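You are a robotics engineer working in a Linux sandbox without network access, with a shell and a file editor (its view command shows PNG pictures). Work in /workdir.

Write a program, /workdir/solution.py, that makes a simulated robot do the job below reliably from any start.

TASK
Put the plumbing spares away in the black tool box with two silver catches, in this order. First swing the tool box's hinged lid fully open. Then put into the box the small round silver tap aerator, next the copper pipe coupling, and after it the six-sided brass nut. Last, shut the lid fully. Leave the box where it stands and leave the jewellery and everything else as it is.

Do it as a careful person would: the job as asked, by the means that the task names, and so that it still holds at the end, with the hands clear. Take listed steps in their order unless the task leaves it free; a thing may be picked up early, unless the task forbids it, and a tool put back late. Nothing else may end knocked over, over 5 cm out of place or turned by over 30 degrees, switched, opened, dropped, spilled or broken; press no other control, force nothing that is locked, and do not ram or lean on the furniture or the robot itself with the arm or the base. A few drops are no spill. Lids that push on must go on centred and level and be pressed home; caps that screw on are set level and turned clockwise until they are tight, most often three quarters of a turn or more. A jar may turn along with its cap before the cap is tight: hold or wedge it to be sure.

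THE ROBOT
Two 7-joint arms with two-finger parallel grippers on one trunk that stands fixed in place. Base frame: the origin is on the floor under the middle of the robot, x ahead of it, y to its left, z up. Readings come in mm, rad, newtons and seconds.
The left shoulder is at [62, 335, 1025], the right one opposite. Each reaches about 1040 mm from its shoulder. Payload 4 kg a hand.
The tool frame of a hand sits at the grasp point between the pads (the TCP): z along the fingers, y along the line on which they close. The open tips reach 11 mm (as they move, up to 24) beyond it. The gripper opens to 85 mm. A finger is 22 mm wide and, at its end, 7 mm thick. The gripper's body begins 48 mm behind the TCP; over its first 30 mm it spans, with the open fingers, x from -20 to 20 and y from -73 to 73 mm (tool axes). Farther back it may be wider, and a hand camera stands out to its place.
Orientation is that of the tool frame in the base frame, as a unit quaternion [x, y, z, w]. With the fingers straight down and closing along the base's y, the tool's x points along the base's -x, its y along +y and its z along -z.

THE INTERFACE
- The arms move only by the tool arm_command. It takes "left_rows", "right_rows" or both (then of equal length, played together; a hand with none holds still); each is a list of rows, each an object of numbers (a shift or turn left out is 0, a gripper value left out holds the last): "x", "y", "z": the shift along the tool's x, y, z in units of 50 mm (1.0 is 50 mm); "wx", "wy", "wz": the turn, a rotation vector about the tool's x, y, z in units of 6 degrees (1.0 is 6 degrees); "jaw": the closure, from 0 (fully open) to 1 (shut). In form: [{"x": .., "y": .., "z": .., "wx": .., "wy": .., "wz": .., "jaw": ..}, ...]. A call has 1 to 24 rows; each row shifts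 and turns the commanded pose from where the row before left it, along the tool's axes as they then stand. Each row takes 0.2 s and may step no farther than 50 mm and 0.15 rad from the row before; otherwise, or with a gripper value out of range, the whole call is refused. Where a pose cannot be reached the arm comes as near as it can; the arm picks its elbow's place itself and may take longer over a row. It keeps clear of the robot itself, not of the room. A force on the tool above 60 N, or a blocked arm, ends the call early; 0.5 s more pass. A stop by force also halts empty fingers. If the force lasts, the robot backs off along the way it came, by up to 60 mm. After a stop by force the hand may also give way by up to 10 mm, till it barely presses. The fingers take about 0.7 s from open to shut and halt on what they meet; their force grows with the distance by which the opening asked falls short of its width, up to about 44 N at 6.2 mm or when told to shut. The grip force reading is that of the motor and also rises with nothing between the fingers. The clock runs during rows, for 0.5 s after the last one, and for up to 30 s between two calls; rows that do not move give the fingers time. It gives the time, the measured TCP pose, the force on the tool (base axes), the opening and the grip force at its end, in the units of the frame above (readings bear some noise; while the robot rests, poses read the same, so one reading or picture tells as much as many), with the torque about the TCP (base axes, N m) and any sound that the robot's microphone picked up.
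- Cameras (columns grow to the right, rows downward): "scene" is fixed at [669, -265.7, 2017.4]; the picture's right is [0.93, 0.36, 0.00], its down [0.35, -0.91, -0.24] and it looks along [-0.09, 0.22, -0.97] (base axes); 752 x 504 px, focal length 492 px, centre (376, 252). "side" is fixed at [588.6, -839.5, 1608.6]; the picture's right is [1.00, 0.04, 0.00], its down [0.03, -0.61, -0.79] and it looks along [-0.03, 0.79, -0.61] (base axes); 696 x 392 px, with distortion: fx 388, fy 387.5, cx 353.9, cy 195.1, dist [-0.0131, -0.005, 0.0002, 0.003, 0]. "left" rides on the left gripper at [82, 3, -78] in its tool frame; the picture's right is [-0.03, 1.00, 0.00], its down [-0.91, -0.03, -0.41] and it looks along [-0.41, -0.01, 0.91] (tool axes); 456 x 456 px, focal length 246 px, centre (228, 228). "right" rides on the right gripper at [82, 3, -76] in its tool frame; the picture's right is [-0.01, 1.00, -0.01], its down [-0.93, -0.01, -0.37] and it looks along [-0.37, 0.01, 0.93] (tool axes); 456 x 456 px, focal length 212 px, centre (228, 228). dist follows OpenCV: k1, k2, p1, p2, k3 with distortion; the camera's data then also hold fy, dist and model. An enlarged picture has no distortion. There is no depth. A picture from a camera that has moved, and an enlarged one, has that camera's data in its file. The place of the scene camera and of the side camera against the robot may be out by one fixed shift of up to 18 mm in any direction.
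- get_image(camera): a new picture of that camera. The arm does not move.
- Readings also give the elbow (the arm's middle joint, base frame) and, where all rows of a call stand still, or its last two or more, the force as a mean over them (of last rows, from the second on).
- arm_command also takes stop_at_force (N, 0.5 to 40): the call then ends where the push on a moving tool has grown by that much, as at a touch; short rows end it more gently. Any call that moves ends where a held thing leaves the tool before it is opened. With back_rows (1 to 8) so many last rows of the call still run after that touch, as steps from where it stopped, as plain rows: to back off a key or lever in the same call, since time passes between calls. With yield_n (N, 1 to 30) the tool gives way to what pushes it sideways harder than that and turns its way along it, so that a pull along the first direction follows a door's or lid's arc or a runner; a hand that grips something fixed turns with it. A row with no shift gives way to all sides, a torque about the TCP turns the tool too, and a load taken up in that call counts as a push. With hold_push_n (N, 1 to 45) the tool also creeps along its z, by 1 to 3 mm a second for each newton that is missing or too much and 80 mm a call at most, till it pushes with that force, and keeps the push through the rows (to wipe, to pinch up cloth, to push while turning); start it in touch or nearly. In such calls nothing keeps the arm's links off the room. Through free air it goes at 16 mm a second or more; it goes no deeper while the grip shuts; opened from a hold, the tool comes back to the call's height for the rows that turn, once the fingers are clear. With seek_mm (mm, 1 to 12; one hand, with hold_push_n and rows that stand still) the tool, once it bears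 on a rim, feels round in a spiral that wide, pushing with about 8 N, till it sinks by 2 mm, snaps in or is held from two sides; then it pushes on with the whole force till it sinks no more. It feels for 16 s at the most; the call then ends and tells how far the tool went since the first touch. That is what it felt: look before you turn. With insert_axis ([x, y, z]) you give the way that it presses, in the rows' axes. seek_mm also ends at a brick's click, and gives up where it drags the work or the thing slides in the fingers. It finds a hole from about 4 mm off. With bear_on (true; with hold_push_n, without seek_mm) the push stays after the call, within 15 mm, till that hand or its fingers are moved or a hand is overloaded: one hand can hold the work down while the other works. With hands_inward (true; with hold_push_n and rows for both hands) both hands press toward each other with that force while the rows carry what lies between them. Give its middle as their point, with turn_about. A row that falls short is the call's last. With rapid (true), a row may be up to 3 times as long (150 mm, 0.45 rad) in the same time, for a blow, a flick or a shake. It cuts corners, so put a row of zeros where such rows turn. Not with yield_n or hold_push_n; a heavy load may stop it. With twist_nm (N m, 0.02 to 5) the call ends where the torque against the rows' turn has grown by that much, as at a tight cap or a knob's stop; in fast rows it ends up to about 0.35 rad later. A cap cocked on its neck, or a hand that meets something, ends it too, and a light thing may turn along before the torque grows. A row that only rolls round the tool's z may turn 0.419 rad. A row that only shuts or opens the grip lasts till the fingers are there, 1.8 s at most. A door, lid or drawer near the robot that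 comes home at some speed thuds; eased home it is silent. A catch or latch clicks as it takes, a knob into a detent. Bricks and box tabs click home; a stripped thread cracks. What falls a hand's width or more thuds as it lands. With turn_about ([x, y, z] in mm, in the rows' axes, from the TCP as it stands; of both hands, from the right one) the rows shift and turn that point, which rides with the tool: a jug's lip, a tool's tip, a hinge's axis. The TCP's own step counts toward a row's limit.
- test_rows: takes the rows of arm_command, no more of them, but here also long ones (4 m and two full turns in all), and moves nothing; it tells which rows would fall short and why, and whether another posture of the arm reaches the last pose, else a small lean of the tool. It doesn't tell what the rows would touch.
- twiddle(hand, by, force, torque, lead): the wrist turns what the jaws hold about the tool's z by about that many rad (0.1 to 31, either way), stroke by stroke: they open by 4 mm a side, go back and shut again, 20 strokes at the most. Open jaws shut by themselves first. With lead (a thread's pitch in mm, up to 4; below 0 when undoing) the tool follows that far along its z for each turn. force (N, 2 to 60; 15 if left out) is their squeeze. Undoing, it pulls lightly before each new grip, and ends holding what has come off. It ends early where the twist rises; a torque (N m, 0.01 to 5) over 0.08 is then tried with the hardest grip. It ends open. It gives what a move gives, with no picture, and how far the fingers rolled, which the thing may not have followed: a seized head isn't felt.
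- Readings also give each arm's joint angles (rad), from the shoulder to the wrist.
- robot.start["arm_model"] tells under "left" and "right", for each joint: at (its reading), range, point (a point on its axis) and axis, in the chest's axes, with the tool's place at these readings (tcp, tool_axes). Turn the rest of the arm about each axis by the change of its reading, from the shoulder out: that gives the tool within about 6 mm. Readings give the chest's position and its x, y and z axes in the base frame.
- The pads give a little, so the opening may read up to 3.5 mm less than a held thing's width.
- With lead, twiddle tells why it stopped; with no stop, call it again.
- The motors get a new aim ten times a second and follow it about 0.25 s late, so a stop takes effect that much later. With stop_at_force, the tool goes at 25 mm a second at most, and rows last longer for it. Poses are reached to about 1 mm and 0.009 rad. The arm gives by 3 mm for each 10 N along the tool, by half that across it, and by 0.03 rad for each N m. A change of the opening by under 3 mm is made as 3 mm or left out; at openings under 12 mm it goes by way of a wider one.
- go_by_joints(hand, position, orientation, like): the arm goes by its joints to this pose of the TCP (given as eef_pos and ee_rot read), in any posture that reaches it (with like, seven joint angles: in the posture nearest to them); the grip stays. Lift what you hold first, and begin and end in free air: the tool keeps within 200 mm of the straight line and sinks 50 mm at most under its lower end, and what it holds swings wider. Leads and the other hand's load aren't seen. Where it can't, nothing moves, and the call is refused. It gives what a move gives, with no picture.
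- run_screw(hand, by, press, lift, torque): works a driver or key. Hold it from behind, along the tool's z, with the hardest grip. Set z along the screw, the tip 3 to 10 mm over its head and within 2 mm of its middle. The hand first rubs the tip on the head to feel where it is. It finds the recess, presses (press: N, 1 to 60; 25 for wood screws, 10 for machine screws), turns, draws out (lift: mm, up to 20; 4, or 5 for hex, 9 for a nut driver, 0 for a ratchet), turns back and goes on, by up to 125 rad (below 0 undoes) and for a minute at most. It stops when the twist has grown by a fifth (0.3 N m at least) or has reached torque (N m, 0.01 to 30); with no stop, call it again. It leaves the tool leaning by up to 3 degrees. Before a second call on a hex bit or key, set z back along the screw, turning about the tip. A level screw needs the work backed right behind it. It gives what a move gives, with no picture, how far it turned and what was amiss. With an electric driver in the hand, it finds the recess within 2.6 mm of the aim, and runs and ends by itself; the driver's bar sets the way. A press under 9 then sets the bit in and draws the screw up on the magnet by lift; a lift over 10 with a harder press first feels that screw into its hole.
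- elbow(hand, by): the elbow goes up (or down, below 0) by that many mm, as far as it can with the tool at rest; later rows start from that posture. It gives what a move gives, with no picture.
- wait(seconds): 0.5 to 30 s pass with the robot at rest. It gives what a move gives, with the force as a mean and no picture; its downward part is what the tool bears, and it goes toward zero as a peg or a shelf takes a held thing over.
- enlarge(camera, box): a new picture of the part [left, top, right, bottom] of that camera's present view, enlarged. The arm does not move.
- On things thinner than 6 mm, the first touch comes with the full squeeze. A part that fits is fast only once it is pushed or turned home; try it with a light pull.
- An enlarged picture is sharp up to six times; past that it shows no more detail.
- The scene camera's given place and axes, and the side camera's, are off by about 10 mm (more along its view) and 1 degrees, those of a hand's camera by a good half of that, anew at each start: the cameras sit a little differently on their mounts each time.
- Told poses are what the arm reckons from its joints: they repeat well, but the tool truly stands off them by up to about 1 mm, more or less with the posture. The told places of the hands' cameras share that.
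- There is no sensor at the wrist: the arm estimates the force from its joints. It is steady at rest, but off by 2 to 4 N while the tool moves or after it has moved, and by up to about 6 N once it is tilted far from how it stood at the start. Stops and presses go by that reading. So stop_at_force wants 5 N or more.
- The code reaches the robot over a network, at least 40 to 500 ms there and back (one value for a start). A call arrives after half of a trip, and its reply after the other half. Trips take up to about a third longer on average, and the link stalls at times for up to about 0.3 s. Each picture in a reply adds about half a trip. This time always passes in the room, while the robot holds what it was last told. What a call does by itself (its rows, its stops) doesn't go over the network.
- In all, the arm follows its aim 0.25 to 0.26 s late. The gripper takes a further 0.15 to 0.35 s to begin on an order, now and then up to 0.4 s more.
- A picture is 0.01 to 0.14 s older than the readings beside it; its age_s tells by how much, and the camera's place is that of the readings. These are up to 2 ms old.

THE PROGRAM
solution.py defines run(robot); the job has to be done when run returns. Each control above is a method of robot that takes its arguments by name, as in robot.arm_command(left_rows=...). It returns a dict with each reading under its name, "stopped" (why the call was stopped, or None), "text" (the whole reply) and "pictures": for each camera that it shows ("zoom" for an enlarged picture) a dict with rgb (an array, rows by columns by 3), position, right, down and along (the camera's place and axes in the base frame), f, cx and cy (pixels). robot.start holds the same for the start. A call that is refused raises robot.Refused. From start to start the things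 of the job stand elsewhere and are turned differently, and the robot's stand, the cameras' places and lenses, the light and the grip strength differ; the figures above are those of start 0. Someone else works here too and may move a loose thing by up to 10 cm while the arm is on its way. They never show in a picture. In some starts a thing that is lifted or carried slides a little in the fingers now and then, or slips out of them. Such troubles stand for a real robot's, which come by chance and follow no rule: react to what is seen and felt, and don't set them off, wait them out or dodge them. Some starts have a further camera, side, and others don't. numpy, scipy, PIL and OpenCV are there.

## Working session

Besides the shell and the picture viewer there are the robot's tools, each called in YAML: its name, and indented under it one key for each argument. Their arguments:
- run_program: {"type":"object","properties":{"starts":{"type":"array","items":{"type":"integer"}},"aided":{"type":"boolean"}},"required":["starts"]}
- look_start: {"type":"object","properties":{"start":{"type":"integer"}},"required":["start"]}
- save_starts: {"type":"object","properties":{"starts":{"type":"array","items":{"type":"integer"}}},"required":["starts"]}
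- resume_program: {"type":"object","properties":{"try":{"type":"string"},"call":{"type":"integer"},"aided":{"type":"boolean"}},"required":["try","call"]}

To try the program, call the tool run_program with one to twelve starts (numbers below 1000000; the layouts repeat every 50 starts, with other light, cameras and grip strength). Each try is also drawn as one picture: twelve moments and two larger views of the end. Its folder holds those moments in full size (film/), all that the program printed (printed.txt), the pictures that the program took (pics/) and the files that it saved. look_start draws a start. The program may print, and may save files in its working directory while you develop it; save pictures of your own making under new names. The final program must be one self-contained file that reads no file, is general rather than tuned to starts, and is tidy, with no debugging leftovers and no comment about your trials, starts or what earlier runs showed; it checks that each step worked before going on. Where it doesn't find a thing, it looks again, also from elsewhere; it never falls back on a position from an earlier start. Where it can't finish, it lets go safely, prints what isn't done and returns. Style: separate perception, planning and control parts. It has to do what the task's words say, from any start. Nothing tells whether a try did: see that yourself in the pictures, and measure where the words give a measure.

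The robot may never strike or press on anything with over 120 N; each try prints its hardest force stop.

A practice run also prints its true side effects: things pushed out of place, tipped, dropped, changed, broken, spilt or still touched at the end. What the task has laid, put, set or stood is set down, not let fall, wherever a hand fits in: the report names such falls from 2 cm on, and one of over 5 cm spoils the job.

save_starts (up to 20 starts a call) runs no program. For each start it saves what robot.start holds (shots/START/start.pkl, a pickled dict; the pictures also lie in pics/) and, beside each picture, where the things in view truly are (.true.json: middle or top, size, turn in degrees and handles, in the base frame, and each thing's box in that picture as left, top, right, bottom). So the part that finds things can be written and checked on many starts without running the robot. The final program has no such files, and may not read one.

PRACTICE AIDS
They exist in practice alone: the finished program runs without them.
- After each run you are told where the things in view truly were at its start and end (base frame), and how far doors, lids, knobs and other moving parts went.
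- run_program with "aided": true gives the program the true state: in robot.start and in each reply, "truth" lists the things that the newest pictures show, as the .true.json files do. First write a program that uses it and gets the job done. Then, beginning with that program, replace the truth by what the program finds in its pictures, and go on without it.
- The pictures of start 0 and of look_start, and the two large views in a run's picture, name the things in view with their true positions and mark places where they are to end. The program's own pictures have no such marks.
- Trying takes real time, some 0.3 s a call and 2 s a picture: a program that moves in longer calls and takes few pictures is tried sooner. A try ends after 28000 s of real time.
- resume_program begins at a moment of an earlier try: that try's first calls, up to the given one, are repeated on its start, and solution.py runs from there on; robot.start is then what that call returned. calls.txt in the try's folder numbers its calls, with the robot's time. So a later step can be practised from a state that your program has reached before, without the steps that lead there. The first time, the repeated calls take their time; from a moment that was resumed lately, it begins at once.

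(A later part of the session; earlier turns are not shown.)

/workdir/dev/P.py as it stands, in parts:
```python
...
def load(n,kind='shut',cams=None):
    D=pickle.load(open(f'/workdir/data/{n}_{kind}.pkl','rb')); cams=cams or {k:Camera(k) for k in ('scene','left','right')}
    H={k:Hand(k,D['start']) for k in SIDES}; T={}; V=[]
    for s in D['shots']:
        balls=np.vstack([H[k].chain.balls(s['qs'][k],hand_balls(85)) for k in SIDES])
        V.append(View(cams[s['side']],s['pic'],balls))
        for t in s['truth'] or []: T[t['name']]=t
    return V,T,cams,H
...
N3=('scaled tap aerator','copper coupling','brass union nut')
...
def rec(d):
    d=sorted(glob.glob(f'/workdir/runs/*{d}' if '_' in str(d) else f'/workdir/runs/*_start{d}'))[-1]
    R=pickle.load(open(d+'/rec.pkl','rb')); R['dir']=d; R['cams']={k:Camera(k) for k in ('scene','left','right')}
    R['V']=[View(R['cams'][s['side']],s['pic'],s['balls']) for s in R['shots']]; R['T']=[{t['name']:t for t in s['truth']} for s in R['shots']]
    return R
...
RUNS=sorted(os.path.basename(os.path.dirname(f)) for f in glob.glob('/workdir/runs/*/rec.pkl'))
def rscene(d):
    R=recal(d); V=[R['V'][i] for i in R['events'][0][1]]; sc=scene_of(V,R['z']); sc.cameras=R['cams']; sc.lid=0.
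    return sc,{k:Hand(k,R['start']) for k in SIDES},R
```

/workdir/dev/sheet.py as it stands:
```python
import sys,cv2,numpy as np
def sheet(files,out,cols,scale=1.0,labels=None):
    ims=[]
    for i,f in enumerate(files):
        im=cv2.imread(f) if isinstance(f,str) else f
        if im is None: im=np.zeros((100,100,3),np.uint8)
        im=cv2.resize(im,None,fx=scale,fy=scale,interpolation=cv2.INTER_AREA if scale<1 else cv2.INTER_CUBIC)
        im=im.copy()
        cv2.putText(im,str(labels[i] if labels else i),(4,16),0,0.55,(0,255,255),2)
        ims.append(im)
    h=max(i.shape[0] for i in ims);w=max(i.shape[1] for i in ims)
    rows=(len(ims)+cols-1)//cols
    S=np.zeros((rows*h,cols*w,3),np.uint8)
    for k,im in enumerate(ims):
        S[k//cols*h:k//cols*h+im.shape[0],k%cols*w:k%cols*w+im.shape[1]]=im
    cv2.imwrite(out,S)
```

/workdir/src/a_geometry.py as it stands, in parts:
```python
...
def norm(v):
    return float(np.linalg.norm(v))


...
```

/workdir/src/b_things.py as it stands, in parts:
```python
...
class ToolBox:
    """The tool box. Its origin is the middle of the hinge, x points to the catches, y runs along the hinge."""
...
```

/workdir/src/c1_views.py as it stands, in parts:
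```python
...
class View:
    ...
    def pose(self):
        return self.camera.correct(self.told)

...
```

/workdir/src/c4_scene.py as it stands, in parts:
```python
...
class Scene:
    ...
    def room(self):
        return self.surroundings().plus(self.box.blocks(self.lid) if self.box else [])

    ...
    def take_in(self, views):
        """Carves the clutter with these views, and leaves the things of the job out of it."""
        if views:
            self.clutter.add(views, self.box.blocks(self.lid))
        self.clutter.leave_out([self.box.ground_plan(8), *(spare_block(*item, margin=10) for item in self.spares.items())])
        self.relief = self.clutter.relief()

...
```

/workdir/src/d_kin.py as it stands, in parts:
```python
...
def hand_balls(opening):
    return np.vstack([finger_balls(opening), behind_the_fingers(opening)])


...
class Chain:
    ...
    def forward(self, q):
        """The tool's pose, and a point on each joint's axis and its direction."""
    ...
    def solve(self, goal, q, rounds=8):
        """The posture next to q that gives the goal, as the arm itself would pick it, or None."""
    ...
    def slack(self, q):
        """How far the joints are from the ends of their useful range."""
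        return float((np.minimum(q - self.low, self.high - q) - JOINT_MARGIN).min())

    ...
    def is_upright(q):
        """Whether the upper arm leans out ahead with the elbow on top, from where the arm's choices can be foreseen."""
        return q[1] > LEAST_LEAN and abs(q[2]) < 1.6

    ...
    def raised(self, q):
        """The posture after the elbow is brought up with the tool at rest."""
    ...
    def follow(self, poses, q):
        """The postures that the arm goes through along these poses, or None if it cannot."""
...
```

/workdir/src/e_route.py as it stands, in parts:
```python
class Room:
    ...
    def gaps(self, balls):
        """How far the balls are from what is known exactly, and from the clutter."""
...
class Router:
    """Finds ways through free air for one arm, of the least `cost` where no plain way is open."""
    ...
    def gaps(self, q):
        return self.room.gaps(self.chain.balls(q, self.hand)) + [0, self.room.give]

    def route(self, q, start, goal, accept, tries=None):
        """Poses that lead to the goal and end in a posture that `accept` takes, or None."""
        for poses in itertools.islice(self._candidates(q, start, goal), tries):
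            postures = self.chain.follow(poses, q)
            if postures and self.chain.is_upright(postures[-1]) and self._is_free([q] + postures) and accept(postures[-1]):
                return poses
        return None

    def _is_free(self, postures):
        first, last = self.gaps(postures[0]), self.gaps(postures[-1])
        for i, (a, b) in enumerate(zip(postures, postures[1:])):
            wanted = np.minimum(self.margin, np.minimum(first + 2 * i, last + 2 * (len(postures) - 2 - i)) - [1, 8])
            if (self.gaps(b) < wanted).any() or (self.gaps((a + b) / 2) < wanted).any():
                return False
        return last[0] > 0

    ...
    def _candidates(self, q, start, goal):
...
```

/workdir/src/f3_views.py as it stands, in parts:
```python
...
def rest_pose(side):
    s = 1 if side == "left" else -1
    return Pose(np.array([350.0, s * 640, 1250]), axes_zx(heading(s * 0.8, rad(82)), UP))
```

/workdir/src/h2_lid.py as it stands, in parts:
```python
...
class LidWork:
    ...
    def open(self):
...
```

View /workdir/runs/040_start115/film.png

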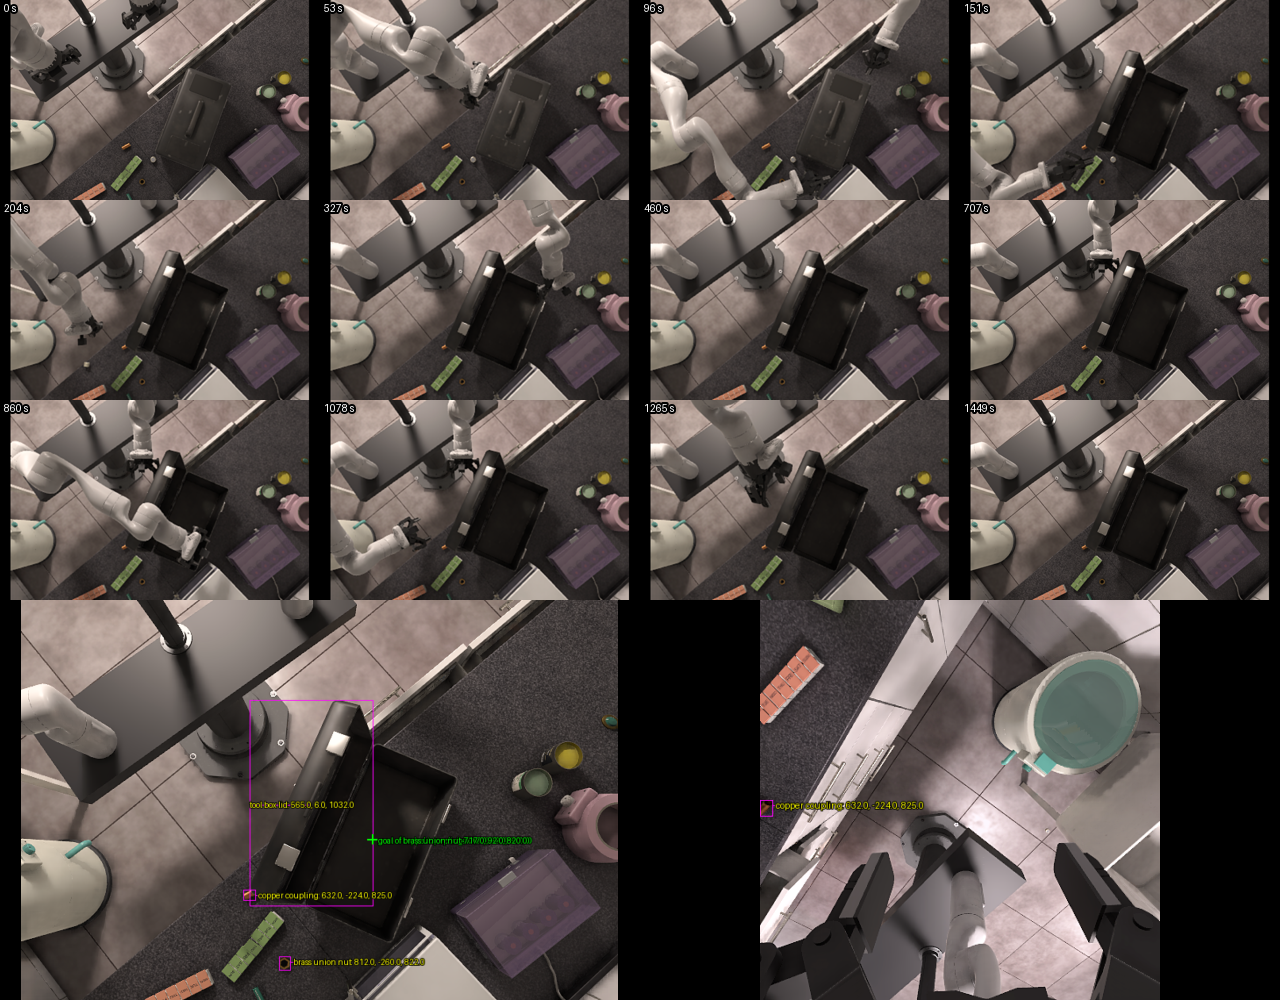

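```bash
cd /workdir && grep -n -B8 -A3 "take False" runs/040_start72/detail.txt | cut -c1-230; echo; grep -n -B8 -A40 "take False" runs/040_start73/detail.txt | cut -c1-200 | grep -v "row 1"; echo; grep -n -B6 -m1 "no travel tap aerator left \[ 350" runs/040_start115/detail.txt | cut -c1-200; cat dev/P.py
```

```text
87-  t203 l [ 667 -130  910] f[-2  1  0] w38.5 r [ 348 -640 1250] f[ 0 -1  1] w0.0
88-carry copper coupling left 2 24 17 37 11
89-cand ling [15] [('0.91', [0.2, -0.3], '41x17')] 9.1
90-  t205 l [ 680 -135  877] f[-1  0  2] w38.5 r [ 348 -640 1251] f[ 0 -1  1] w0.0
91-  t207 l [ 694 -142  842] f[0 1 2] w38.5 r [ 348 -640 1251] f[0 0 1] w0.0
92-  t209 l [ 693 -142  842] f[0 0 2] w0.0 r [ 348 -640 1251] f[0 0 1] w0.0
93-  t211 l [ 694 -142  842] f[1 0 1] w36.8 r [ 348 -640 1251] f[ 0 -1  1] w0.0
94-  t212 l [ 666 -129  911] f[ 0 -1  1] w36.8 r [ 348 -640 1250] f[ 0 -1  1] w0.0
95:take False 36.8
96-SEARCH copper coupling [ 697.21 -144.31]
97-  t214 l [ 604  -72 1001] f[-1  3  1] w36.8 r [ 348 -639 1250] f[ 0 -1  0] w0.0
98-  t216 l [ 605  -72 1001] f[-1  3  1] w85.2 r [ 348 -640 1251] f[ 0 -1  1] w0.0

156-carry brass nut left 12 48 28 48 11
157-  t393 l [ 692 -123  896] f[-1 -1 -1] w48.3 r [ 350 -640 1250] f[ 2 -2  0] w33.4
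158-cand  nut [21] [('1.00', [-0.1, 0.6], '28x26')] 5.4
159-  t395 l [ 718 -114  872] f[ 1 -2  0] w48.3 r [ 350 -640 1250] f[ 1 -2  0] w33.4
160-  t398 l [ 744 -104  846] f[-1  0  0] w48.3 r [ 350 -640 1250] f[ 2 -2  0] w33.4
161-  t400 l [ 744 -104  846] f[-1  0 -1] w0.0 r [ 350 -640 1250] f[ 2 -2  0] w33.4
162-  t402 l [ 744 -104  847] f[-1  0  0] w48.3 r [ 350 -640 1250] f[ 2 -2  0] w33.4
163-  t404 l [ 692 -123  897] f[-2  0 -1] w48.3 r [ 350 -640 1250] f[ 2 -2  0] w33.4
164:take False 48.3
165-SEARCH brass nut [ 751.87 -100.43]
166-  t406 l [ 577 -190  924] f[-2  0 -1] w48.3 r [ 350 -640 1250] f[ 2 -2  0] w33.4
167-  t408 l [ 578 -190  924] f[-2  0 -1] w85.1 r [ 350 -640 1250] f[ 2 -2  0] w33.4
168-  t411 l [590 -92 972] f[ 0  0 -2] w85.1 r [ 350 -639 1250] f[ 1 -2  0] w33.4
169-cand  nut [23, 24] [('1.63', [0.4, 0.5], '26x25')] 5.4
170-  t423 l [ 531  533 1179] f[-1  0 -1] w85.1 r [ 350 -640 1250] f[ 1 -1  0] w33.4
171-  t426 l [ 349  639 1248] f[ 0 -1  0] w85.1 r [ 350 -640 1250] f[ 1 -1  0] w33.4
172-  t436 l [ 349  640 1249] f[-1  0 -1] w85.1 r [ 458 -851 1375] f[2 4 3] w33.4
173-  t442 l [ 349  640 1249] f[0 0 0] w85.1 r [ 770 -274 1302] f[ 1 -1 -3] w33.4
174-  t448 l [ 348  640 1249] f[ 0 -1  1] w85.1 r [ 765 -122  914] f[ 1 -4 -3] w33.4
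175-  t450 l [ 349  640 1249] f[ 0 -1  0] w85.1 r [ 771 -100  893] f[ 2 -4 -3] w33.4
176-carry brass nut right 23 48 26 46 11
177-  t452 l [ 349  640 1249] f[ 0 -1  0] w85.1 r [ 770 -101  893] f[ 2 -3 -3] w46.7
178-cand  nut [25] [('0.92', [1.4, -0.4], '27x27')] 5.4
179-  t454 l [ 349  640 1249] f[ 0 -1  0] w85.1 r [778 -75 869] f[ 0 -3 -4] w46.7
180-  t456 l [ 349  640 1249] f[ 0 -1  0] w85.1 r [785 -48 843] f[ 0 -3 -2] w46.7
181-  t458 l [ 349  640 1249] f[ 0 -1  0] w85.1 r [785 -48 845] f[ 1 -4  0] w24.3
182-  t460 l [ 349  640 1249] f[ 0 -1  0] w85.1 r [ 771 -102  894] f[ 1 -3 -3] w0.0 stopped in row 6 (right hand): the held thing left the tool; the commanded pose is now the measured 
183-  t461 l [ 349  640 1249] f[ 0 -1  0] w85.1 r [ 768 -113  904] f[ 2 -3 -3] w0.0
184-SEARCH brass nut [ 768.1 -113.1]
185-  t464 l [ 349  640 1249] f[ 0  0 -1] w85.1 r [ 686 -197 1008] f[ 1 -2 -2] w0.0
186-  t466 l [ 349  640 1249] f[ 0  0 -1] w85.1 r [ 686 -197 1008] f[ 2 -2 -2] w85.1
187-  t471 l [ 349  640 1249] f[ 0  0 -1] w85.1 r [ 579 -168  925] f[ 1 -2 -3] w85.1
188-cand  nut [27, 28] [('1.93', [2.2, 0.2], '26x26'), ('0.17', [56.4, -215.6], '23x12')] 5.4
189-  t486 l [ 349  640 1249] f[ 0 -1  0] w85.1 r [ 771 -165  896] f[ 1 -3 -3] w85.1
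191-no travel brass nut right [ 771. -165.  896.]
192-  t493 l [ 349  640 1249] f[0 0 0] w85.1 r [ 852 -497 1496] f[ 1  0 -3] w85.1
193-  t499 l [ 349  640 1249] f[ 0 -1  0] w85.1 r [ 408 -818 1338] f[-1  2  3] w85.1
194-  t504 l [ 349  640 1249] f[0 0 0] w85.1 r [ 349 -641 1249] f[ 1 -1  1] w85.1
195-no travel brass nut left [ 744. -138.  881.]
196-ASIDE brass nut
197-  t518 l [ 349  640 1249] f[0 1 1] w85.1 r [ 768 -162  897] f[ 1 -3 -4] w85.1
198-carry brass nut right 7 48 27 47 11
199-  t520 l [ 349  640 1249] f[0 1 1] w85.1 r [ 768 -162  896] f[ 1 -3 -4] w47.1
200-cand  nut [29] [('0.98', [1.5, -0.8], '26x25')] 5.4
201-  t522 l [ 349  640 1249] f[0 1 1] w85.1 r [ 786 -144  872] f[ 2 -3 -3] w47.1
202-  t524 l [ 349  640 1249] f[0 1 1] w85.1 r [ 807 -124  847] f[ 0 -2 -4] w47.1
203-  t526 l [ 349  640 1249] f[0 1 1] w85.1 r [ 807 -124  847] f[ 0 -2 -4] w28.1
204-  t528 l [ 349  640 1248] f[0 1 1] w85.1 r [ 766 -163  897] f[ 2 -3 -5] w28.1

210-  t571 l [445  21 934] f[ 0 -1  1] w85.3 r [ 350 -639 1252] f[ 0  0 -3] w85.3
211-cand ator [73, 74] [('0.26', [1004.1, 541.6], '24x18')] -800.4
212-  t577 l [437 -32 966] f[-1 -2  0] w85.3 r [ 350 -639 1252] f[ 1  0 -3] w85.3
213-  t580 l [432  40 934] f[ 0 -2  0] w85.3 r [ 350 -639 1252] f[ 1  1 -1] w85.3
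214-cand ator [75, 76] [] -800.4
215-  t585 l [432  41 935] f[-1 -1  0] w85.3 r [ 350 -639 1252] f[ 1  0 -1] w85.3 left hand out of reach, approached as far as the arm can: row 1
216:no travel tap aerator left [ 350.  640. 1250.]
"""loads all src pieces + data helpers"""
import glob,pickle,time,sys,os
from sheet import sheet
VERB=[0]
def DEBUG(*a):
    if VERB[0]: print(*[round(float(x),2) if isinstance(x,(float,np.floating)) else x for x in a])
for _f in sorted(glob.glob('/workdir/src/*.py')): exec(compile(open(_f).read(),_f,'exec'))
exec(open('/workdir/dev/xbase.py').read())
STARTS=sorted(int(os.path.basename(f).split('_')[0]) for f in glob.glob('/workdir/data/*_shut.pkl'))
def load(n,kind='shut',cams=None):
    D=pickle.load(open(f'/workdir/data/{n}_{kind}.pkl','rb')); cams=cams or {k:Camera(k) for k in ('scene','left','right')}
    H={k:Hand(k,D['start']) for k in SIDES}; T={}; V=[]
    for s in D['shots']:
        balls=np.vstack([H[k].chain.balls(s['qs'][k],hand_balls(85)) for k in SIDES])
        V.append(View(cams[s['side']],s['pic'],balls))
        for t in s['truth'] or []: T[t['name']]=t
    return V,T,cams,H
def calibrated(n,kind='shut'):
    f=f'/workdir/data/{n}_cal.pkl'
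    if not os.path.exists(f):
        V,T,cams,H=load(n); z=calibrate(V,810.,50); pickle.dump((z,{k:c.error for k,c in cams.items()}),open(f,'wb'))
    z,E=pickle.load(open(f,'rb')); V,T,cams,H=load(n,kind)
    for k in E: cams[k].error=E[k]
    return V,T,z,H
def tbox(T):
    B=true_box(T['tool box lid']); c=B.world([106.5,0,0]); return ToolBox(c[0],c[1],math.atan2(B.R[1,0],B.R[0,0]),B.p[2]-124)
def show(a): 
    a=np.asarray(a)
    if a.dtype==bool: a=a*255
    a=np.clip(a,0,255).astype(np.uint8)[::-1,::-1]
    return np.ascontiguousarray(a[:,:,::-1] if a.ndim==3 else np.dstack([a]*3))
def scene_of(V,z):
    sc=Scene(); sc.worktop=z; sc.update_box(V); sc.clutter=Clutter(z); sc.take_in(V)
    for sp in SPARES:
        c=sc.candidates(sp,V)
        if c: sc.note(sp,c[0])
    return sc
def draw(sc,view=None):
    G=Clutter.GRID
    im=cv2.applyColorMap((np.searchsorted(Clutter.LEVELS,sc.relief.heights)*28).astype(np.uint8),cv2.COLORMAP_TURBO)
    for b in sc.box.blocks(ToolBox.OPEN)+[spare_block(*i) for i in sc.spares.items()]:
        cv2.polylines(im,[cv2.convexHull(G.index(b.corners()[:,:2])[:,::-1].round().astype(np.int32))],True,(255,255,255) if b.name!='lid' else (0,255,255))
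    return np.ascontiguousarray(im[::-1,::-1])
N3=('scaled tap aerator','copper coupling','brass union nut')
class FR: pass
def truth_scene(n):
    from dry import truth
    T=truth(n); st=pickle.load(open(f'/workdir/shots/{n}/start.pkl','rb')); H={k:Hand(k,st) for k in SIDES}
    sc=Scene(); sc.box=tbox(T); sc.worktop=sc.box.worktop; sc.clutter=Clutter(sc.worktop); sc.clutter.heights[:]=0
    for sp,k in zip(SPARES,N3): sc.note(sp,Sighting(np.array(T[k]['centre'][:2]),sc.worktop,rad(T[k]['yaw']),*T[k]['size'][:2],1,None))
    return sc,H,T
def rec(d):
    d=sorted(glob.glob(f'/workdir/runs/*{d}' if '_' in str(d) else f'/workdir/runs/*_start{d}'))[-1]
    R=pickle.load(open(d+'/rec.pkl','rb')); R['dir']=d; R['cams']={k:Camera(k) for k in ('scene','left','right')}
    R['V']=[View(R['cams'][s['side']],s['pic'],s['balls']) for s in R['shots']]; R['T']=[{t['name']:t for t in s['truth']} for s in R['shots']]
    return R
def recal(d):
    R=rec(d); C=pickle.load(open(R['dir']+'/cal.pkl','rb')); R.update(z=C['z'],bare=C['bare'],edge=C['edge'])
    for k,(e,c) in C['cams'].items(): R['cams'][k].error=e; R['cams'][k].cast=c
    return R
RUNS=sorted(os.path.basename(os.path.dirname(f)) for f in glob.glob('/workdir/runs/*/rec.pkl'))
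def rscene(d):
    R=recal(d); V=[R['V'][i] for i in R['events'][0][1]]; sc=scene_of(V,R['z']); sc.cameras=R['cams']; sc.lid=0.
    return sc,{k:Hand(k,R['start']) for k in SIDES},R
```

```bash
cd /workdir/dev && cat > tmoves.py <<'E'
from P import *
for d in RUNS:
    if int(d[:3])<30: continue
    R=pickle.load(open(f'/workdir/runs/{d}/rec.pkl','rb'))
    last={}
    for i,s in enumerate(R['shots']):
        T={t['name']:t for t in s['truth']}
        for k in N3:
            if k in T:
                c=np.array(T[k]['centre'])
                if k in last and 3<norm(c[:2]-last[k][0][:2])<130: print(d,k[-8:],i,s['phase'],last[k][0].round(),c.round(),round(norm(c-last[k][0])),'yaw',round(last[k][1]),round(T[k]['yaw']))
                last[k]=(c,T[k]['yaw'])
E
python tmoves.py; sed -n 96,112p ../runs/040_start72/detail.txt | cut -c1-150
```

```text
036_start100 coupling 15 copper coupling [ 663. -232.  821.] [ 670. -231.  821.] 7 yaw 115 122
036_start100 coupling 18 copper coupling [ 670. -231.  821.] [ 679. -228.  821.] 9 yaw 122 125
036_start100  aerator 28 shut [685. 215. 826.] [686. 211. 826.] 4 yaw 163 163
036_start100 coupling 28 shut [786. 241. 825.] [787. 237. 825.] 4 yaw -144 -144
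036_start100 nion nut 28 shut [711. 245. 822.] [711. 241. 822.] 4 yaw -94 -94
036_start54  aerator 22 shut [668. 178. 826.] [668. 182. 826.] 4 yaw 46 45
036_start54 coupling 22 shut [752. 182. 826.] [753. 186. 826.] 4 yaw -13 -13
036_start54 nion nut 22 shut [579. 168. 823.] [579. 173. 823.] 5 yaw -77 -77
036_start55 coupling 15 copper coupling [ 677. -217.  812.] [ 687. -289.  812.] 73 yaw 179 149
036_start61  aerator 22 shut [605.  25. 834.] [608.  27. 834.] 4 yaw 153 153
037_start115  aerator 15 tap aerator [ 616. -339.  826.] [ 641. -404.  826.] 70 yaw -34 -37
037_start115  aerator 29 shut [716.  91. 830.] [720.  86. 830.] 6 yaw -44 -45
037_start115 coupling 29 shut [759.  13. 829.] [763.   9. 829.] 6 yaw 36 35
037_start115 nion nut 29 shut [711. 160. 826.] [716. 155. 826.] 7 yaw -113 -113
037_start56 nion nut 18 brass nut [ 875. -377.  813.] [ 840. -315.  813.] 71 yaw 64 64
037_start56  aerator 26 shut [670.  98. 820.] [672.  91. 820.] 7 yaw 73 74
037_start56 coupling 26 shut [731. 105. 820.] [733.  98. 820.] 7 yaw -146 -146
037_start56 nion nut 26 shut [606. 123. 817.] [608. 115. 817.] 8 yaw 68 68
037_start58  aerator 23 shut [741.   7. 832.] [743.  10. 832.] 4 yaw -95 -93
037_start58 nion nut 23 shut [788. 153. 828.] [787. 156. 828.] 3 yaw 152 153
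037_start60  aerator 16 tap aerator [718. -55. 819.] [709. -60. 822.] 11 yaw 158 56
037_start60  aerator 18 tap aerator [709. -60. 822.] [713. -58. 822.] 4 yaw 56 40
037_start60  aerator 136 tap aerator [843.  45. 822.] [835.  40. 822.] 9 yaw -167 43
038_start110  aerator 23 shut [682. 196. 823.] [683. 200. 823.] 4 yaw 130 130
038_start110 coupling 23 shut [770. 197. 823.] [772. 201. 823.] 4 yaw -13 -13
038_start110 nion nut 23 shut [590. 249. 820.] [591. 253. 820.] 4 yaw -154 -154
038_start129 nion nut 18 brass nut [888. -35. 823.] [852.  52. 823.] 94 yaw -85 -86
038_start53  aerator 25 shut [700. 215. 820.] [706. 217. 820.] 6 yaw -31 -30
038_start53 coupling 25 shut [702. 179. 819.] [708. 181. 819.] 6 yaw -112 -112
038_start53 nion nut 25 shut [688. 298. 817.] [693. 300. 817.] 5 yaw 87 87
038_start59  aerator 23 shut [611. 310. 822.] [616. 313. 822.] 6 yaw 82 82
038_start59 coupling 23 shut [609. 368. 822.] [614. 371. 822.] 6 yaw 82 82
038_start59 nion nut 23 shut [617. 219. 819.] [623. 222. 819.] 7 yaw -71 -71
038_start69 coupling 16 copper coupling [ 671. -114.  815.] [ 706. -109.  815.] 35 yaw 31 -3
038_start69 coupling 19 copper coupling [ 706. -109.  815.] [695. -98. 815.] 16 yaw -3 -2
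038_start69  aerator 29 shut [575. 309. 820.] [578. 310. 820.] 3 yaw -84 -84
038_start69 nion nut 29 shut [598. 222. 816.] [602. 222. 816.] 4 yaw 143 144
038_start70  aerator 14 tap aerator [ 643. -417.  827.] [ 619. -324.  830.] 96 yaw -146 -95
038_start70  aerator 35 tap aerator [ 617. -328.  830.] [ 619. -325.  830.] 4 yaw -94 -92
038_start74  aerator 23 shut [576. 335. 833.] [579. 339. 833.] 5 yaw -151 -150
038_start74 coupling 23 shut [573. 394. 833.] [575. 397. 833.] 4 yaw 84 85
038_start74 nion nut 23 shut [547. 275. 830.] [550. 278. 830.] 4 yaw -63 -62
038_start76 nion nut 9 survey [829.  49. 825.] [869. 110. 825.] 73 yaw 147 146
038_start76  aerator 26 shut [654.  77. 833.] [658.  77. 833.] 4 yaw -140 -139
038_start76 coupling 26 shut [609. 122. 832.] [613. 121. 832.] 4 yaw 9 9
038_start76 nion nut 26 shut [589. 181. 829.] [593. 181. 829.] 4 yaw 120 121
038_start78 nion nut 18 brass nut [745.  49. 811.] [818.  66. 811.] 75 yaw -122 -125
038_start78  aerator 26 shut [607. 322. 819.] [612. 323. 819.] 5 yaw -36 -35
038_start78 coupling 26 shut [582. 409. 818.] [586. 409. 818.] 4 yaw -172 -171
038_start78 nion nut 26 shut [633. 236. 815.] [639. 237. 815.] 6 yaw -119 -118
039_start52  aerator 23 shut [733. 137. 829.] [734. 140. 829.] 3 yaw 119 121
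039_start52 coupling 23 shut [765. 196. 828.] [764. 200. 828.] 4 yaw -129 -127
039_start52 nion nut 23 shut [787. 105. 825.] [789. 110. 825.] 5 yaw -55 -53
039_start62  aerator 23 shut [669. 114. 817.] [667. 118. 817.] 4 yaw 75 77
039_start62 coupling 23 shut [701. 293. 816.] [693. 299. 816.] 10 yaw 164 166
039_start62 nion nut 23 shut [682. 175. 813.] [678. 180. 813.] 6 yaw -108 -106
039_start63  aerator 23 shut [660. 265. 821.] [661. 268. 821.] 3 yaw -48 -46
039_start63 coupling 23 shut [656. 174. 821.] [660. 177. 821.] 5 yaw -140 -138
039_start63 nion nut 23 shut [699. 351. 818.] [697. 355. 818.] 4 yaw -148 -146
039_start64  aerator 23 shut [634. 120. 822.] [638. 123. 822.] 5 yaw 90 90
039_start64 coupling 23 shut [661. 185. 822.] [665. 188. 822.] 5 yaw 71 71
039_start64 nion nut 23 shut [628. 241. 819.] [632. 244. 819.] 5 yaw -51 -51
039_start67  aerator 27 shut [751. 131. 818.] [753. 134. 818.] 4 yaw 128 130
039_start67 coupling 27 shut [718.  70. 818.] [721.  71. 818.] 3 yaw 135 137
039_start68  aerator 23 shut [627. -11. 815.] [628.  -6. 815.] 5 yaw 116 116
039_start68 coupling 23 shut [645.  79. 815.] [645.  84. 815.] 5 yaw 35 35
039_start68 nion nut 23 shut [660. 168. 812.] [660. 173. 812.] 5 yaw -30 -30
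039_start69  aerator 27 shut [576. 310. 820.] [579. 311. 820.] 3 yaw 173 174
039_start69 nion nut 27 shut [601. 222. 816.] [606. 223. 816.] 5 yaw -92 -92
040_start107  aerator 23 shut [620. 361. 831.] [620. 367. 831.] 6 yaw -37 -37
040_start107 coupling 23 shut [680. 361. 830.] [681. 367. 830.] 6 yaw -72 -73
040_start107 nion nut 23 shut [772. 364. 827.] [772. 369. 827.] 5 yaw 55 55
040_start53 coupling 15 copper coupling [ 823. -120.  815.] [ 787. -196.  816.] 84 yaw 153 136
040_start53  aerator 29 shut [737. 196. 820.] [745. 197. 820.] 8 yaw -40 -39
040_start53 coupling 29 shut [689. 314. 819.] [697. 315. 819.] 8 yaw 102 102
040_start53 nion nut 29 shut [710. 122. 817.] [718. 123. 817.] 8 yaw 102 103
040_start62  aerator 23 shut [661. 114. 817.] [664. 117. 817.] 4 yaw 72 74
040_start62 coupling 23 shut [672. 170. 816.] [673. 174. 816.] 4 yaw 172 174
040_start62 nion nut 23 shut [618.  30. 813.] [623.  32. 813.] 5 yaw -120 -119
040_start71 coupling 16 copper coupling [ 741. -253.  812.] [ 711. -204.  812.] 57 yaw -62 -68
040_start71  aerator 27 shut [688.  96. 817.] [694.  98. 817.] 6 yaw -127 -127
040_start71 coupling 27 shut [684. 182. 816.] [689. 184. 816.] 5 yaw 70 71
040_start71 nion nut 27 shut [687.  35. 813.] [694.  37. 813.] 7 yaw -90 -89
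040_start72 coupling 16 copper coupling [ 697. -144.  821.] [ 753. -156.  821.] 57 yaw -24 -23
040_start72  aerator 27 shut [604. 309. 826.] [606. 312. 826.] 4 yaw -82 -81
040_start72 coupling 27 shut [608. 220. 825.] [612. 222. 825.] 4 yaw -85 -84
040_start72 nion nut 27 shut [603. 397. 822.] [604. 400. 822.] 3 yaw 164 165
040_start73 nion nut 22 brass nut [ 752. -101.  825.] [785. -36. 825.] 73 yaw -57 -56
040_start73 nion nut 26 brass nut [785. -36. 825.] [ 816. -121.  825.] 90 yaw -56 11
040_start73 nion nut 30 brass nut [ 816. -121.  825.] [ 739. -179.  825.] 96 yaw 11 -21
040_start73 nion nut 32 brass nut [ 739. -179.  825.] [ 850. -164.  831.] 112 yaw -21 113
040_start73  aerator 41 shut [614. 148. 833.] [608. 157. 833.] 11 yaw 56 58
040_start73 coupling 41 shut [592.  96. 832.] [588. 104. 832.] 9 yaw 68 70
040_start73 nion nut 41 shut [673. 217. 835.] [664. 229. 835.] 15 yaw 131 134
040_start75  aerator 23 shut [652. 192. 830.] [656. 193. 830.] 4 yaw 87 88
040_start75 coupling 23 shut [660. 131. 829.] [664. 132. 829.] 4 yaw -128 -127
040_start75 nion nut 23 shut [663. 281. 826.] [666. 282. 826.] 3 yaw -144 -144
040_start76  aerator 25 shut [617.  95. 833.] [622.  95. 833.] 5 yaw 158 159
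040_start76 coupling 25 shut [638. 132. 832.] [643. 132. 832.] 5 yaw -6 -6
040_start76 nion nut 25 shut [593. 182. 829.] [597. 181. 829.] 4 yaw 104 105
SEARCH copper coupling [ 697.21 -144.31]
  t214 l [ 604  -72 1001] f[-1  3  1] w36.8 r [ 348 -639 1250] f[ 0 -1  0] w0.0
  t216 l [ 605  -72 1001] f[-1  3  1] w85.2 r [ 348 -640 1251] f[ 0 -1  1] w0.0
  t219 l [636   6 964] f[-1 -2  2] w85.2 r [ 348 -639 1251] f[ 0 -1  1] w0.0
cand ling [17, 18] [('2.85', [1.6, -1.5], '43x16')] 9.1
  t226 l [636   6 964] f[0 0 2] w85.2 r [ 348 -640 1251] f[ 0 -2  1] w0.0 left hand out of reach, approached as far as the arm can: row 1
  t228 l [ 708 -135  900] f[-1  1  1] w85.2 r [ 348 -640 1251] f[ 0 -2  2] w0.0
carry copper coupling left 4 36 17 37 11
  t230 l [ 709 -135  901] f[-1  1  0] w36.5 r [ 348 -640 1251] f[ 0 -2  2] w0.0
cand ling [19] [('0.95', [1.2, -1.1], '40x17')] 9.1
  t232 l [ 728 -144  871] f[-1  0  0] w36.5 r [ 348 -640 1251] f[ 0 -2  2] w0.0
  t234 l [ 748 -152  840] f[-2  1  1] w36.5 r [ 348 -640 1251] f[ 0 -2  2] w0.0
  t236 l [ 748 -153  840] f[-2  2  1] w19.5 r [ 348 -640 1251] f[ 0 -2  2] w0.0
  t238 l [ 708 -134  901] f[0 0 0] w19.5 r [ 348 -640 1250] f[ 0 -2  2] w0.0
take True 19.5
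  t241 l [ 608  224 1010] f[-1 -1  2] w19.5 r [ 348 -640 1251] f[ 0 -2  2] w0.0
  t244 l [608 225 864] f[-1  0  2] w19.5 r [ 348 -640 1251] f[ 0 -2  2] w0.0
```

```bash
cd /workdir/dev && cat mkset.py tplan.py ed.py && time python mkset.py 2>&1 | tail -3
```

```text
"""calibrates each recorded run once; saves camera errors, casts, worktop"""
from P import *
for d in sys.argv[1:]:
    R=rec(d); f=R['dir']+'/cal.pkl'
    if os.path.exists(f): continue
    ev=R['events'][0][1]; sc=Scene(); sc.cameras=R['cams']
    V=[R['V'][i] for i in ev]; ok=sc.establish(V)
    t=[T for T in R['T'] if 'tool box lid' in T]
    if t: sc.establish(V,tbox(t[0]).worktop)
    pickle.dump(dict(z=sc.worktop,cams={k:(c.error,c.cast) for k,c in sc.cameras.items()},bare=sc.clutter.bare,edge=sc.clutter.front_edge),open(f,'wb'))
    print(d,ok,sc.worktop,len(R['V']))
"""plays the planning of the spares on a scene without moving"""
from P import *
class W(SpareWork):
    def _approach(s,F): return F[0] if F else None
    def _carry(s,spare,f):
        old=s.scene.spares.pop(spare); p=f.puts[0]; ch=f.hand.chain; sc=s.scene
        way=Router(ch,np.vstack([hand_balls(f.grip.width),f.grip.load]),sc.room(),functools.partial(exposure,sc,f.grip.load)).route(f.posture,f.stroke.start,p[0].start,lambda q:p[0].works_from(ch,q))
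        c=p[1].world(f.grip.load[:3]); s.scene.note(spare,old._replace(xy=c[:2],yaw=old.yaw+turn_vector(axes_zy(UP,p[1].R[:,1])@axes_zy(UP,f.grip.pose.R[:,1]).T)[2]))
        e=exposure(sc,f.grip.load,way)
        out.append('%s:%s%.0f%s%s'%(spare.name[0],f.hand.side[0],f.cost,' e%.0f h%.0f'%(e,max(x.p[2] for x in way)-sc.worktop) if e>5 else '','' if s.scene.is_in_box(spare) else '@%d,%d'%tuple(c[:2]))); return True
for n in [int(a) for a in sys.argv[1:]]:
    sc,H,R=rscene(n)
    rig=FR(); rig.hands=H; lk=FR(); lk.look_at=lambda *a:[]; w=W(rig,None,lk,sc); out=[]; t=time.time()
    try:
        w.clear_the_lid(); sc.lid=ToolBox.OPEN; out.append('|')
        for sp in SPARES: w.put_away(sp)
    except Trouble as e: out.append(str(e))
    print(n,*out,'%.0fs'%(time.time()-t),flush=True)
def sub(f,a,b,c=1):
    f='/workdir/'+f; s=open(f).read(); assert a in s,(f,a); open(f,'w').write(s.replace(a,b) if c==0 else s.replace(a,b,c))
def between(f,a,b,new):
    """replace from the start of a up to (not including) b; b None = end"""
    f='/workdir/'+f; s=open(f).read(); i=s.index(a); j=s.index(b,i+1) if b else len(s); open(f,'w').write(s[:i]+new+s[j:])
real	0m0.737s
user	0m0.831s
sys	0m0.077s
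```

```bash
cd /workdir/dev && (python mkset.py 115 71 72 53 76 & python mkset.py 73 75 110 107 62; wait) && cat > tstuck.py <<'E'
from P import *
sc,H,R=rscene(115); sc.lid=ToolBox.OPEN
sc.take_in([R['V'][i] for i in (69,70,71,72,73,74,75,76)])
h=H['left']; h.q=R['shots'][76]['qs']['left']; h.pose=h.chain.forward(h.q)[0]; print(h.q,h.pose.p,h.chain.slack(h.q))
h.q=R['shots'][77]['qs']['left']; h.pose=h.chain.forward(h.q)[0]; print(h.q,h.pose.p,h.chain.slack(h.q))
r=Router(h.chain,hand_balls(85),sc.room()); print(r.gaps(h.q))
n=0
for poses in r._candidates(h.q,h.pose,rest_pose('left')):
    P=h.chain.follow(poses,h.q); n+=1
    if P is None:
        k=next(k for k in range(1,len(poses)+1) if h.chain.follow(poses[:k],h.q) is None)
        q=([h.q]+h.chain.follow(poses[:k-1],h.q))[-1]; a=h.chain.solve(poses[k-1],q)
        if n<12 or n%20==0: print(n,'follow',k,len(poses),a)
    else: print(n,'up',h.chain.is_upright(P[-1]),'free',r._is_free([h.q]+P))
E
python tstuck.py
```

```text
115 True 816.0012332736598 143
71 True 802.9992322937402 31
72 True 812.0016378513434 31
53 True 806.9996507722616 33
76 True 819.0008532287 29
73 True 819.0006204958642 45
75 True 815.9994663776602 27
110 True 809.9984237194398 29
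107 True 816.9980900512156 27
62 True 803.0004578781713 27
[ 1.33  0.3   0.84  2.37  0.96 -0.32 -0.98] [432.87  40.21 934.63] 0.040730000000000044
[ 1.16  0.26  0.61  2.37  0.77 -0.26 -0.78] [431.77  40.35 934.76] 0.04273000000000027
[ 39.99 358.91]
1 follow 2 18 [ 0.03  0.08 -0.54  2.34  0.52  0.06 -0.57]
2 follow 2 24 [-0.18  0.12 -0.9   2.19  0.62  0.17 -0.59]
3 follow 2 26 [-0.18  0.12 -0.9   2.19  0.62  0.18 -0.59]
4 follow 2 18 [ 0.03  0.08 -0.54  2.34  0.52  0.06 -0.57]
5 follow 2 19 [-0.2   0.12 -0.92  2.19  0.62  0.18 -0.59]
6 follow 2 20 [ 1.01  0.03  0.36  2.39  1.05 -0.03 -1.04]
7 follow 2 21 [ 0.07  0.06 -0.49  2.33  0.25  0.08 -0.29]
8 follow 2 21 [-0.05  0.12 -0.76  2.21  0.64  0.14 -0.62]
9 follow 2 22 [-0.2   0.12 -0.92  2.19  0.62  0.18 -0.59]
10 follow 2 23 [ 1.01  0.03  0.36  2.39  1.05 -0.03 -1.04]
11 follow 2 24 [-0.05  0.12 -0.76  2.21  0.64  0.14 -0.62]
20 follow 2 29 [-0.27  0.06 -0.85  2.29  0.28  0.14 -0.31]
24 up True free False
25 up True free False
31 up True free False
32 up True free False
33 up True free False
34 up True free False
35 up True free False
36 up True free False
37 up True free False
38 up True free False
39 up True free False
40 up True free False
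41 up True free False
42 up True free False
43 up True free False
44 up True free False
45 up True free False
46 up True free False
47 up True free False
48 up True free False
49 up True free False
50 up True free False
51 up True free False
52 up True free False
53 up True free False
54 up True free False
55 up True free False
56 up True free False
57 up True free False
58 up True free False
59 up True free False
60 up True free False
61 up True free False
62 up True free False
63 up True free False
64 up True free False
65 up True free False
66 up True free False
67 up True free False
68 up True free False
69 up True free False
70 up True free False
71 up True free False
72 up True free False
73 up True free False
74 up True free False
75 up True free False
76 up True free False
77 up True free False
78 up True free False
79 up True free False
80 up True free False
81 up True free False
82 up True free False
83 up True free False
84 up True free False
85 up True free False
86 up True free False
87 up True free False
88 up True free False
89 up True free False
90 up True free False
91 up True free False
92 up True free False
93 up True free False
94 up True free False
95 up True free False
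96 up True free False
97 up True free False
98 up True free False
99 up True free False
100 up True free False
101 up True free False
102 up True free False
103 up True free False
104 up True free False
105 up True free False
106 up True free False
107 up True free False
108 up True free False
109 up True free False
110 up True free False
```

```bash
cd /workdir/dev && cat > tstuck.py <<'E'
from P import *
sc,H,R=rscene(115); sc.lid=ToolBox.OPEN
h=H['left']; q=R['shots'][77]['qs']['left']; pose=h.chain.forward(q)[0]
r=Router(h.chain,hand_balls(85),sc.room())
for i in (75,74,73,72,71):
    via=h.chain.forward(R['shots'][i]['qs']['left'])[0]
    w=r.route(q,pose,via,lambda q:True); print(i,via.p,R['shots'][i]['qs']['left'],w and len(w))
    if w:
        q=h.chain.follow(w,q)[-1]; pose=via
        if abs(q[2])>.7: q=h.chain.raised(q)
        w=r.route(q,pose,rest_pose('left'),lambda q:True); print('  rest',q,w and len(w))
print(sc.clutter.front_edge[::60])
E
python tstuck.py; sed -n 205,262p ../runs/040_start73/detail.txt | grep -v "row 1" | cut -c1-170
```

```text
75 [436.22 -32.26 966.17] [ 0.99  0.37  0.04  1.78  0.5   0.71 -1.15] 5
  rest [ 1.11  0.37  0.21  1.79  0.41  0.68 -1.07] 32
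74 [445.48  20.41 933.4 ] [ 1.15  0.31  0.6   2.3   0.91 -0.26 -0.93] 5
  rest [ 1.08  0.3   0.51  2.3   0.82 -0.23 -0.84] None
73 [449.08 -51.54 966.92] [ 0.96  0.42  0.01  1.71  0.5   0.74 -1.13] 5
  rest [ 0.99  0.42  0.04  1.71  0.49  0.73 -1.11] 31
72 [417.4  -93.86 934.37] [ 1.31  0.96  0.32  0.97  0.38  1.6  -2.1 ] 9
  rest [ 1.33  0.96  0.36  0.97  0.35  1.59 -2.08] 29
71 [396.29  34.02 966.91] [ 1.05  0.23  0.11  2.    0.54  0.67 -1.25] 10
  rest [ 1.09  0.23  0.15  2.    0.52  0.67 -1.24] 32
[555.38 549.75 544.12 538.5  532.88 527.25 521.62 516.   510.38 504.75 499.12 493.5 ]
take True 28.1
  t530 l [ 349  640 1249] f[ 0 -1  1] w85.1 r [ 731 -182  921] f[ 0 -2 -4] w28.1
  t532 l [ 349  640 1249] f[0 0 1] w85.1 r [ 732 -182  866] f[ 1 -1 -2] w28.1
  t535 l [ 349  640 1249] f[0 0 1] w85.1 r [ 731 -182  847] f[ 0 -1  0] w28.1
  t536 l [ 349  640 1249] f[1 0 1] w85.1 r [ 731 -182  847] f[ 0 -2  0] w28.1 stopped in row 4 (right hand): the force on the tool changed by as much as was asked; the co
  t538 l [ 349  640 1249] f[1 0 1] w85.1 r [ 731 -182  847] f[ 1 -1 -2] w42.9
  t540 l [ 349  640 1249] f[1 1 1] w85.1 r [ 731 -182  921] f[ 0 -1 -3] w42.9
put at floor 1.1
cand  nut [30] [('0.82', [1.2, -1.6], '26x25')] 5.4
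  t550 l [ 349  640 1248] f[ 0 -1  0] w85.1 r [ 352 -641 1250] f[ 2 -2  0] w42.9
  t551 l [ 349  640 1249] f[ 0 -1  0] w85.1 r [ 351 -641 1250] f[ 2 -2  0] w42.9
  t557 l [ 852  264 1607] f[-2 -2 -1] w85.1 r [ 351 -641 1250] f[ 2 -2  0] w42.9
  t564 l [ 657 -156 1174] f[ 0  1 -1] w85.1 r [ 352 -641 1250] f[ 1 -1  0] w42.9
  t567 l [ 690 -174  908] f[-1 -1  0] w85.1 r [ 352 -641 1250] f[ 1 -2  1] w42.9
carry brass nut left 14 36 26 46 11
  t569 l [ 690 -174  908] f[-1 -1  0] w46.4 r [ 352 -641 1250] f[ 1 -2  1] w42.9
cand  nut [31] [('0.96', [0.7, -0.1], '27x27')] 5.4
  t571 l [ 711 -174  878] f[ 0 -1 -1] w46.4 r [ 352 -641 1250] f[ 1 -2  1] w42.9
  t574 l [ 733 -178  849] f[-1  1  1] w46.4 r [ 352 -641 1250] f[ 1 -2  1] w42.9
  t577 l [ 734 -178  849] f[-1  1  2] w24.3 r [ 352 -641 1250] f[ 1 -2  1] w42.9
  t579 l [ 689 -172  909] f[ 0 -1 -2] w0.0 r [ 352 -641 1250] f[ 1 -2  0] w42.9 stopped in row 6 (left hand): the held thing left the tool; the commanded pose is now the 
  t580 l [ 681 -171  921] f[-1 -1 -2] w0.0 r [ 352 -641 1250] f[ 1 -2  0] w42.9
SEARCH brass nut [ 681.1 -171. ]
  t587 l [ 591  -95 1008] f[0 0 0] w0.0 r [ 352 -641 1250] f[ 1 -1  1] w42.9
  t589 l [ 591  -95 1008] f[0 0 0] w85.1 r [ 352 -641 1250] f[ 1 -1  1] w42.9
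  t595 l [ 519  536 1210] f[ 0 -1  1] w85.1 r [ 352 -641 1250] f[1 0 0] w42.9
  t598 l [ 354  640 1252] f[ 0 -1  0] w85.1 r [ 352 -641 1250] f[1 0 1] w42.9
  t603 l [ 354  641 1252] f[-2 -1  0] w85.1 r [ 595 -250 1008] f[ 0 -2 -1] w42.9
  t605 l [ 354  640 1252] f[-2 -1  0] w85.1 r [ 595 -251 1008] f[ 0 -2 -1] w85.1
cand  nut [33, 34] [('2.52', [5.1, 0.0], '29x26')] 11.4
  t618 l [ 354  641 1252] f[-1 -2  0] w85.1 r [ 792 -176  896] f[ 1 -2 -3] w85.1
carry brass nut right 10 48 30 50 11
  t620 l [ 354  640 1252] f[-1 -2  0] w85.1 r [ 792 -177  896] f[ 1 -2 -3] w50.5
cand  nut [35] [('0.84', [2.9, 0.2], '28x23')] 11.4
  t622 l [ 354  640 1252] f[-1 -1  0] w85.1 r [ 817 -171  872] f[ 1 -1 -3] w50.5
  t625 l [ 354  640 1252] f[-1 -1 -1] w85.1 r [ 843 -165  848] f[-4 -1  0] w50.5
  t627 l [ 354  640 1252] f[ 0 -1  1] w85.1 r [ 843 -168  847] f[-5 -3  0] w29.6
  t629 l [ 354  640 1252] f[ 0 -1  0] w85.1 r [ 790 -177  896] f[ 1 -2 -2] w29.6
take True 29.6
  t635 l [ 354  640 1252] f[ 0 -1  1] w85.1 r [ 534   88 1015] f[ 1 -2 -4] w27.7
  t638 l [ 354  640 1252] f[ 0 -1  0] w85.1 r [654 196 870] f[ 1 -2 -4] w27.4
  t642 l [ 354  640 1252] f[-1 -1  0] w85.1 r [670 210 851] f[ 0 -3 -2] w27.4
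  t644 l [ 354  640 1252] f[-1 -1  0] w85.1 r [671 211 851] f[ 0 -3 -2] w27.4 stopped in row 5 (right hand): the force on the tool changed by as much as was asked; the co
  t645 l [ 354  640 1252] f[-1 -1  0] w85.1 r [671 211 851] f[ 0 -3 -2] w42.2
  t649 l [ 354  640 1252] f[ 0 -1  0] w85.1 r [ 534   89 1015] f[ 1 -3 -4] w42.2
put at floor 4.9
cand  nut [36] [('0.66', [5.5, 4.2], '30x28')] 15.4
  t655 l [ 354  641 1252] f[ 0 -1  0] w85.1 r [ 456 -589 1221] f[1 0 0] w42.2
  t657 l [ 354  640 1252] f[ 0 -1  0] w85.1 r [ 348 -638 1252] f[ 0 -1 -1] w42.2
  t662 l [ 566  194 1264] f[-1  1 -2] w85.1 r [ 347 -638 1252] f[-1 -1  0] w42.2
  t666 l [ 497   51 1200] f[-1 -1  0] w85.1 r [ 347 -638 1252] f[ 0 -1 -1] w42.2
box err [0.8 1.3 0.6] -0.0 lid 105/105.0 moved 7
  t670 l [ 497   51 1199] f[-1 -1  0] w0.0 r [ 347 -638 1252] f[ 0 -1 -1] w0.0
  t675 l [ 865  336 1089] f[-2 -1 -1] w0.0 r [ 347 -638 1252] f[ 0 -1 -1] w0.0
  t685 l [ 865  336 1089] f[-1 -1 -1] w0.0 r [ 547 -804 1627] f[2 2 0] w0.0
```

```bash
cd /workdir && grep -c "^pry" runs/03[89]*/detail.txt runs/040*/detail.txt | awk -F: '$2!=1'; grep -E "^ go|^pry|box err" runs/040_start73/detail.txt | cut -c1-170
```

```text
runs/040_start73/detail.txt:2
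box err [-0.3  0.4  0.7] 0.5 lid 0/-0.0 moved 0
box err [-0.3  0.4  0.6] 0.5 lid 0/-0.0 moved 0
 go (7, 0) {'mm': 10} span 412.6 [(0.1, [-0.0, 0.0, -1.0]), (-1.6, [2.0, -3.0, -3.0])]
 go (-7, 0) {} span 398.1 [(0.5, [8.0, 9.0, -1.0]), (-1.7, [-5.0, -14.0, -2.0])]
 go (-17.0,) {} span 398.1 [(0.5, [13.0, 22.0, -2.0]), (-1.7, [-14.0, -32.0, 5.0])]
 go (-17.0,) {} span 398.0 [(0.5, [11.0, 24.0, -2.0]), (-2.0, [-13.0, -31.0, -1.0])]
 go (-17.0,) {'twist': 0} span 397.5 [(0.6, [11.0, 24.0, -1.0]), (-2.3, [-13.0, -29.0, -6.0])]
 go (-17.0,) {} span 397.8 [(0.5, [11.0, 25.0, -2.0]), (0.3, [-9.0, -29.0, 0.0])]
 go (-17.0,) {'twist': 1} span 397.4 [(0.7, [11.0, 25.0, -1.0]), (-2.0, [-12.0, -29.0, -5.0])]
 go (-17.0,) {} span 397.8 [(0.6, [11.0, 25.0, -1.0]), (0.2, [-11.0, -29.0, 1.0])]
 go (-17.0,) {'twist': 2} span 397.5 [(0.8, [11.0, 25.0, -1.0]), (-1.8, [-12.0, -29.0, -6.0])]
 go (-17.0,) {} span 397.7 [(0.6, [12.0, 25.0, -1.0]), (0.2, [-10.0, -29.0, 0.0])]
 go (-17.0,) {'twist': 3} span 397.4 [(0.8, [11.0, 25.0, 0.0]), (-2.2, [-11.0, -28.0, -7.0])]
 go (-17.0,) {} span 397.8 [(0.6, [11.0, 25.0, -0.0]), (0.2, [-11.0, -29.0, 0.0])]
pry False (-0.0, array([-0. , -2.2,  0. ]))
box err [-1.7  0.4  0.6] 0.1 lid 0/-0.0 moved 2
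 go (7, 8) {'mm': 10} span 411.6 [(8.2, [-1.0, 0.0, -0.0]), (7.6, [1.0, -2.0, -4.0])]
 go (-7, 8) {} span 396.7 [(7.9, [5.0, 8.0, -1.0]), (7.6, [-6.0, -14.0, 1.0])]
 go (-7, -8) {'mm': 1.3} span 397.5 [(-0.7, [4.0, 10.0, 9.0]), (0.9, [-8.0, -17.0, 17.0])]
 go (-17.0,) {} span 397.3 [(-0.5, [13.0, 22.0, 1.0]), (1.1, [-15.0, -32.0, 9.0])]
 go (-17.0,) {} span 397.3 [(-0.4, [16.0, 24.0, -1.0]), (1.0, [-14.0, -32.0, 6.0])]
 go (-17.0,) {'twist': 0} span 385.7 [(5.4, [4.0, 18.0, 7.0]), (4.5, [-3.0, -22.0, 2.0])]
 go (-17.0,) {} span 386.4 [(4.9, [6.0, 20.0, 5.0]), (7.0, [-9.0, -25.0, 9.0])]
pry True (2.3, array([-0.1, -4.5,  0. ]))
box err [0.7 1.3 0.6] 0.0 lid 105/105.0 moved 7
box err [0.8 1.3 0.6] -0.0 lid 105/105.0 moved 7
box err [-1.4  0.3  0.6] -0.1 lid 0/-0.0 moved 18
```

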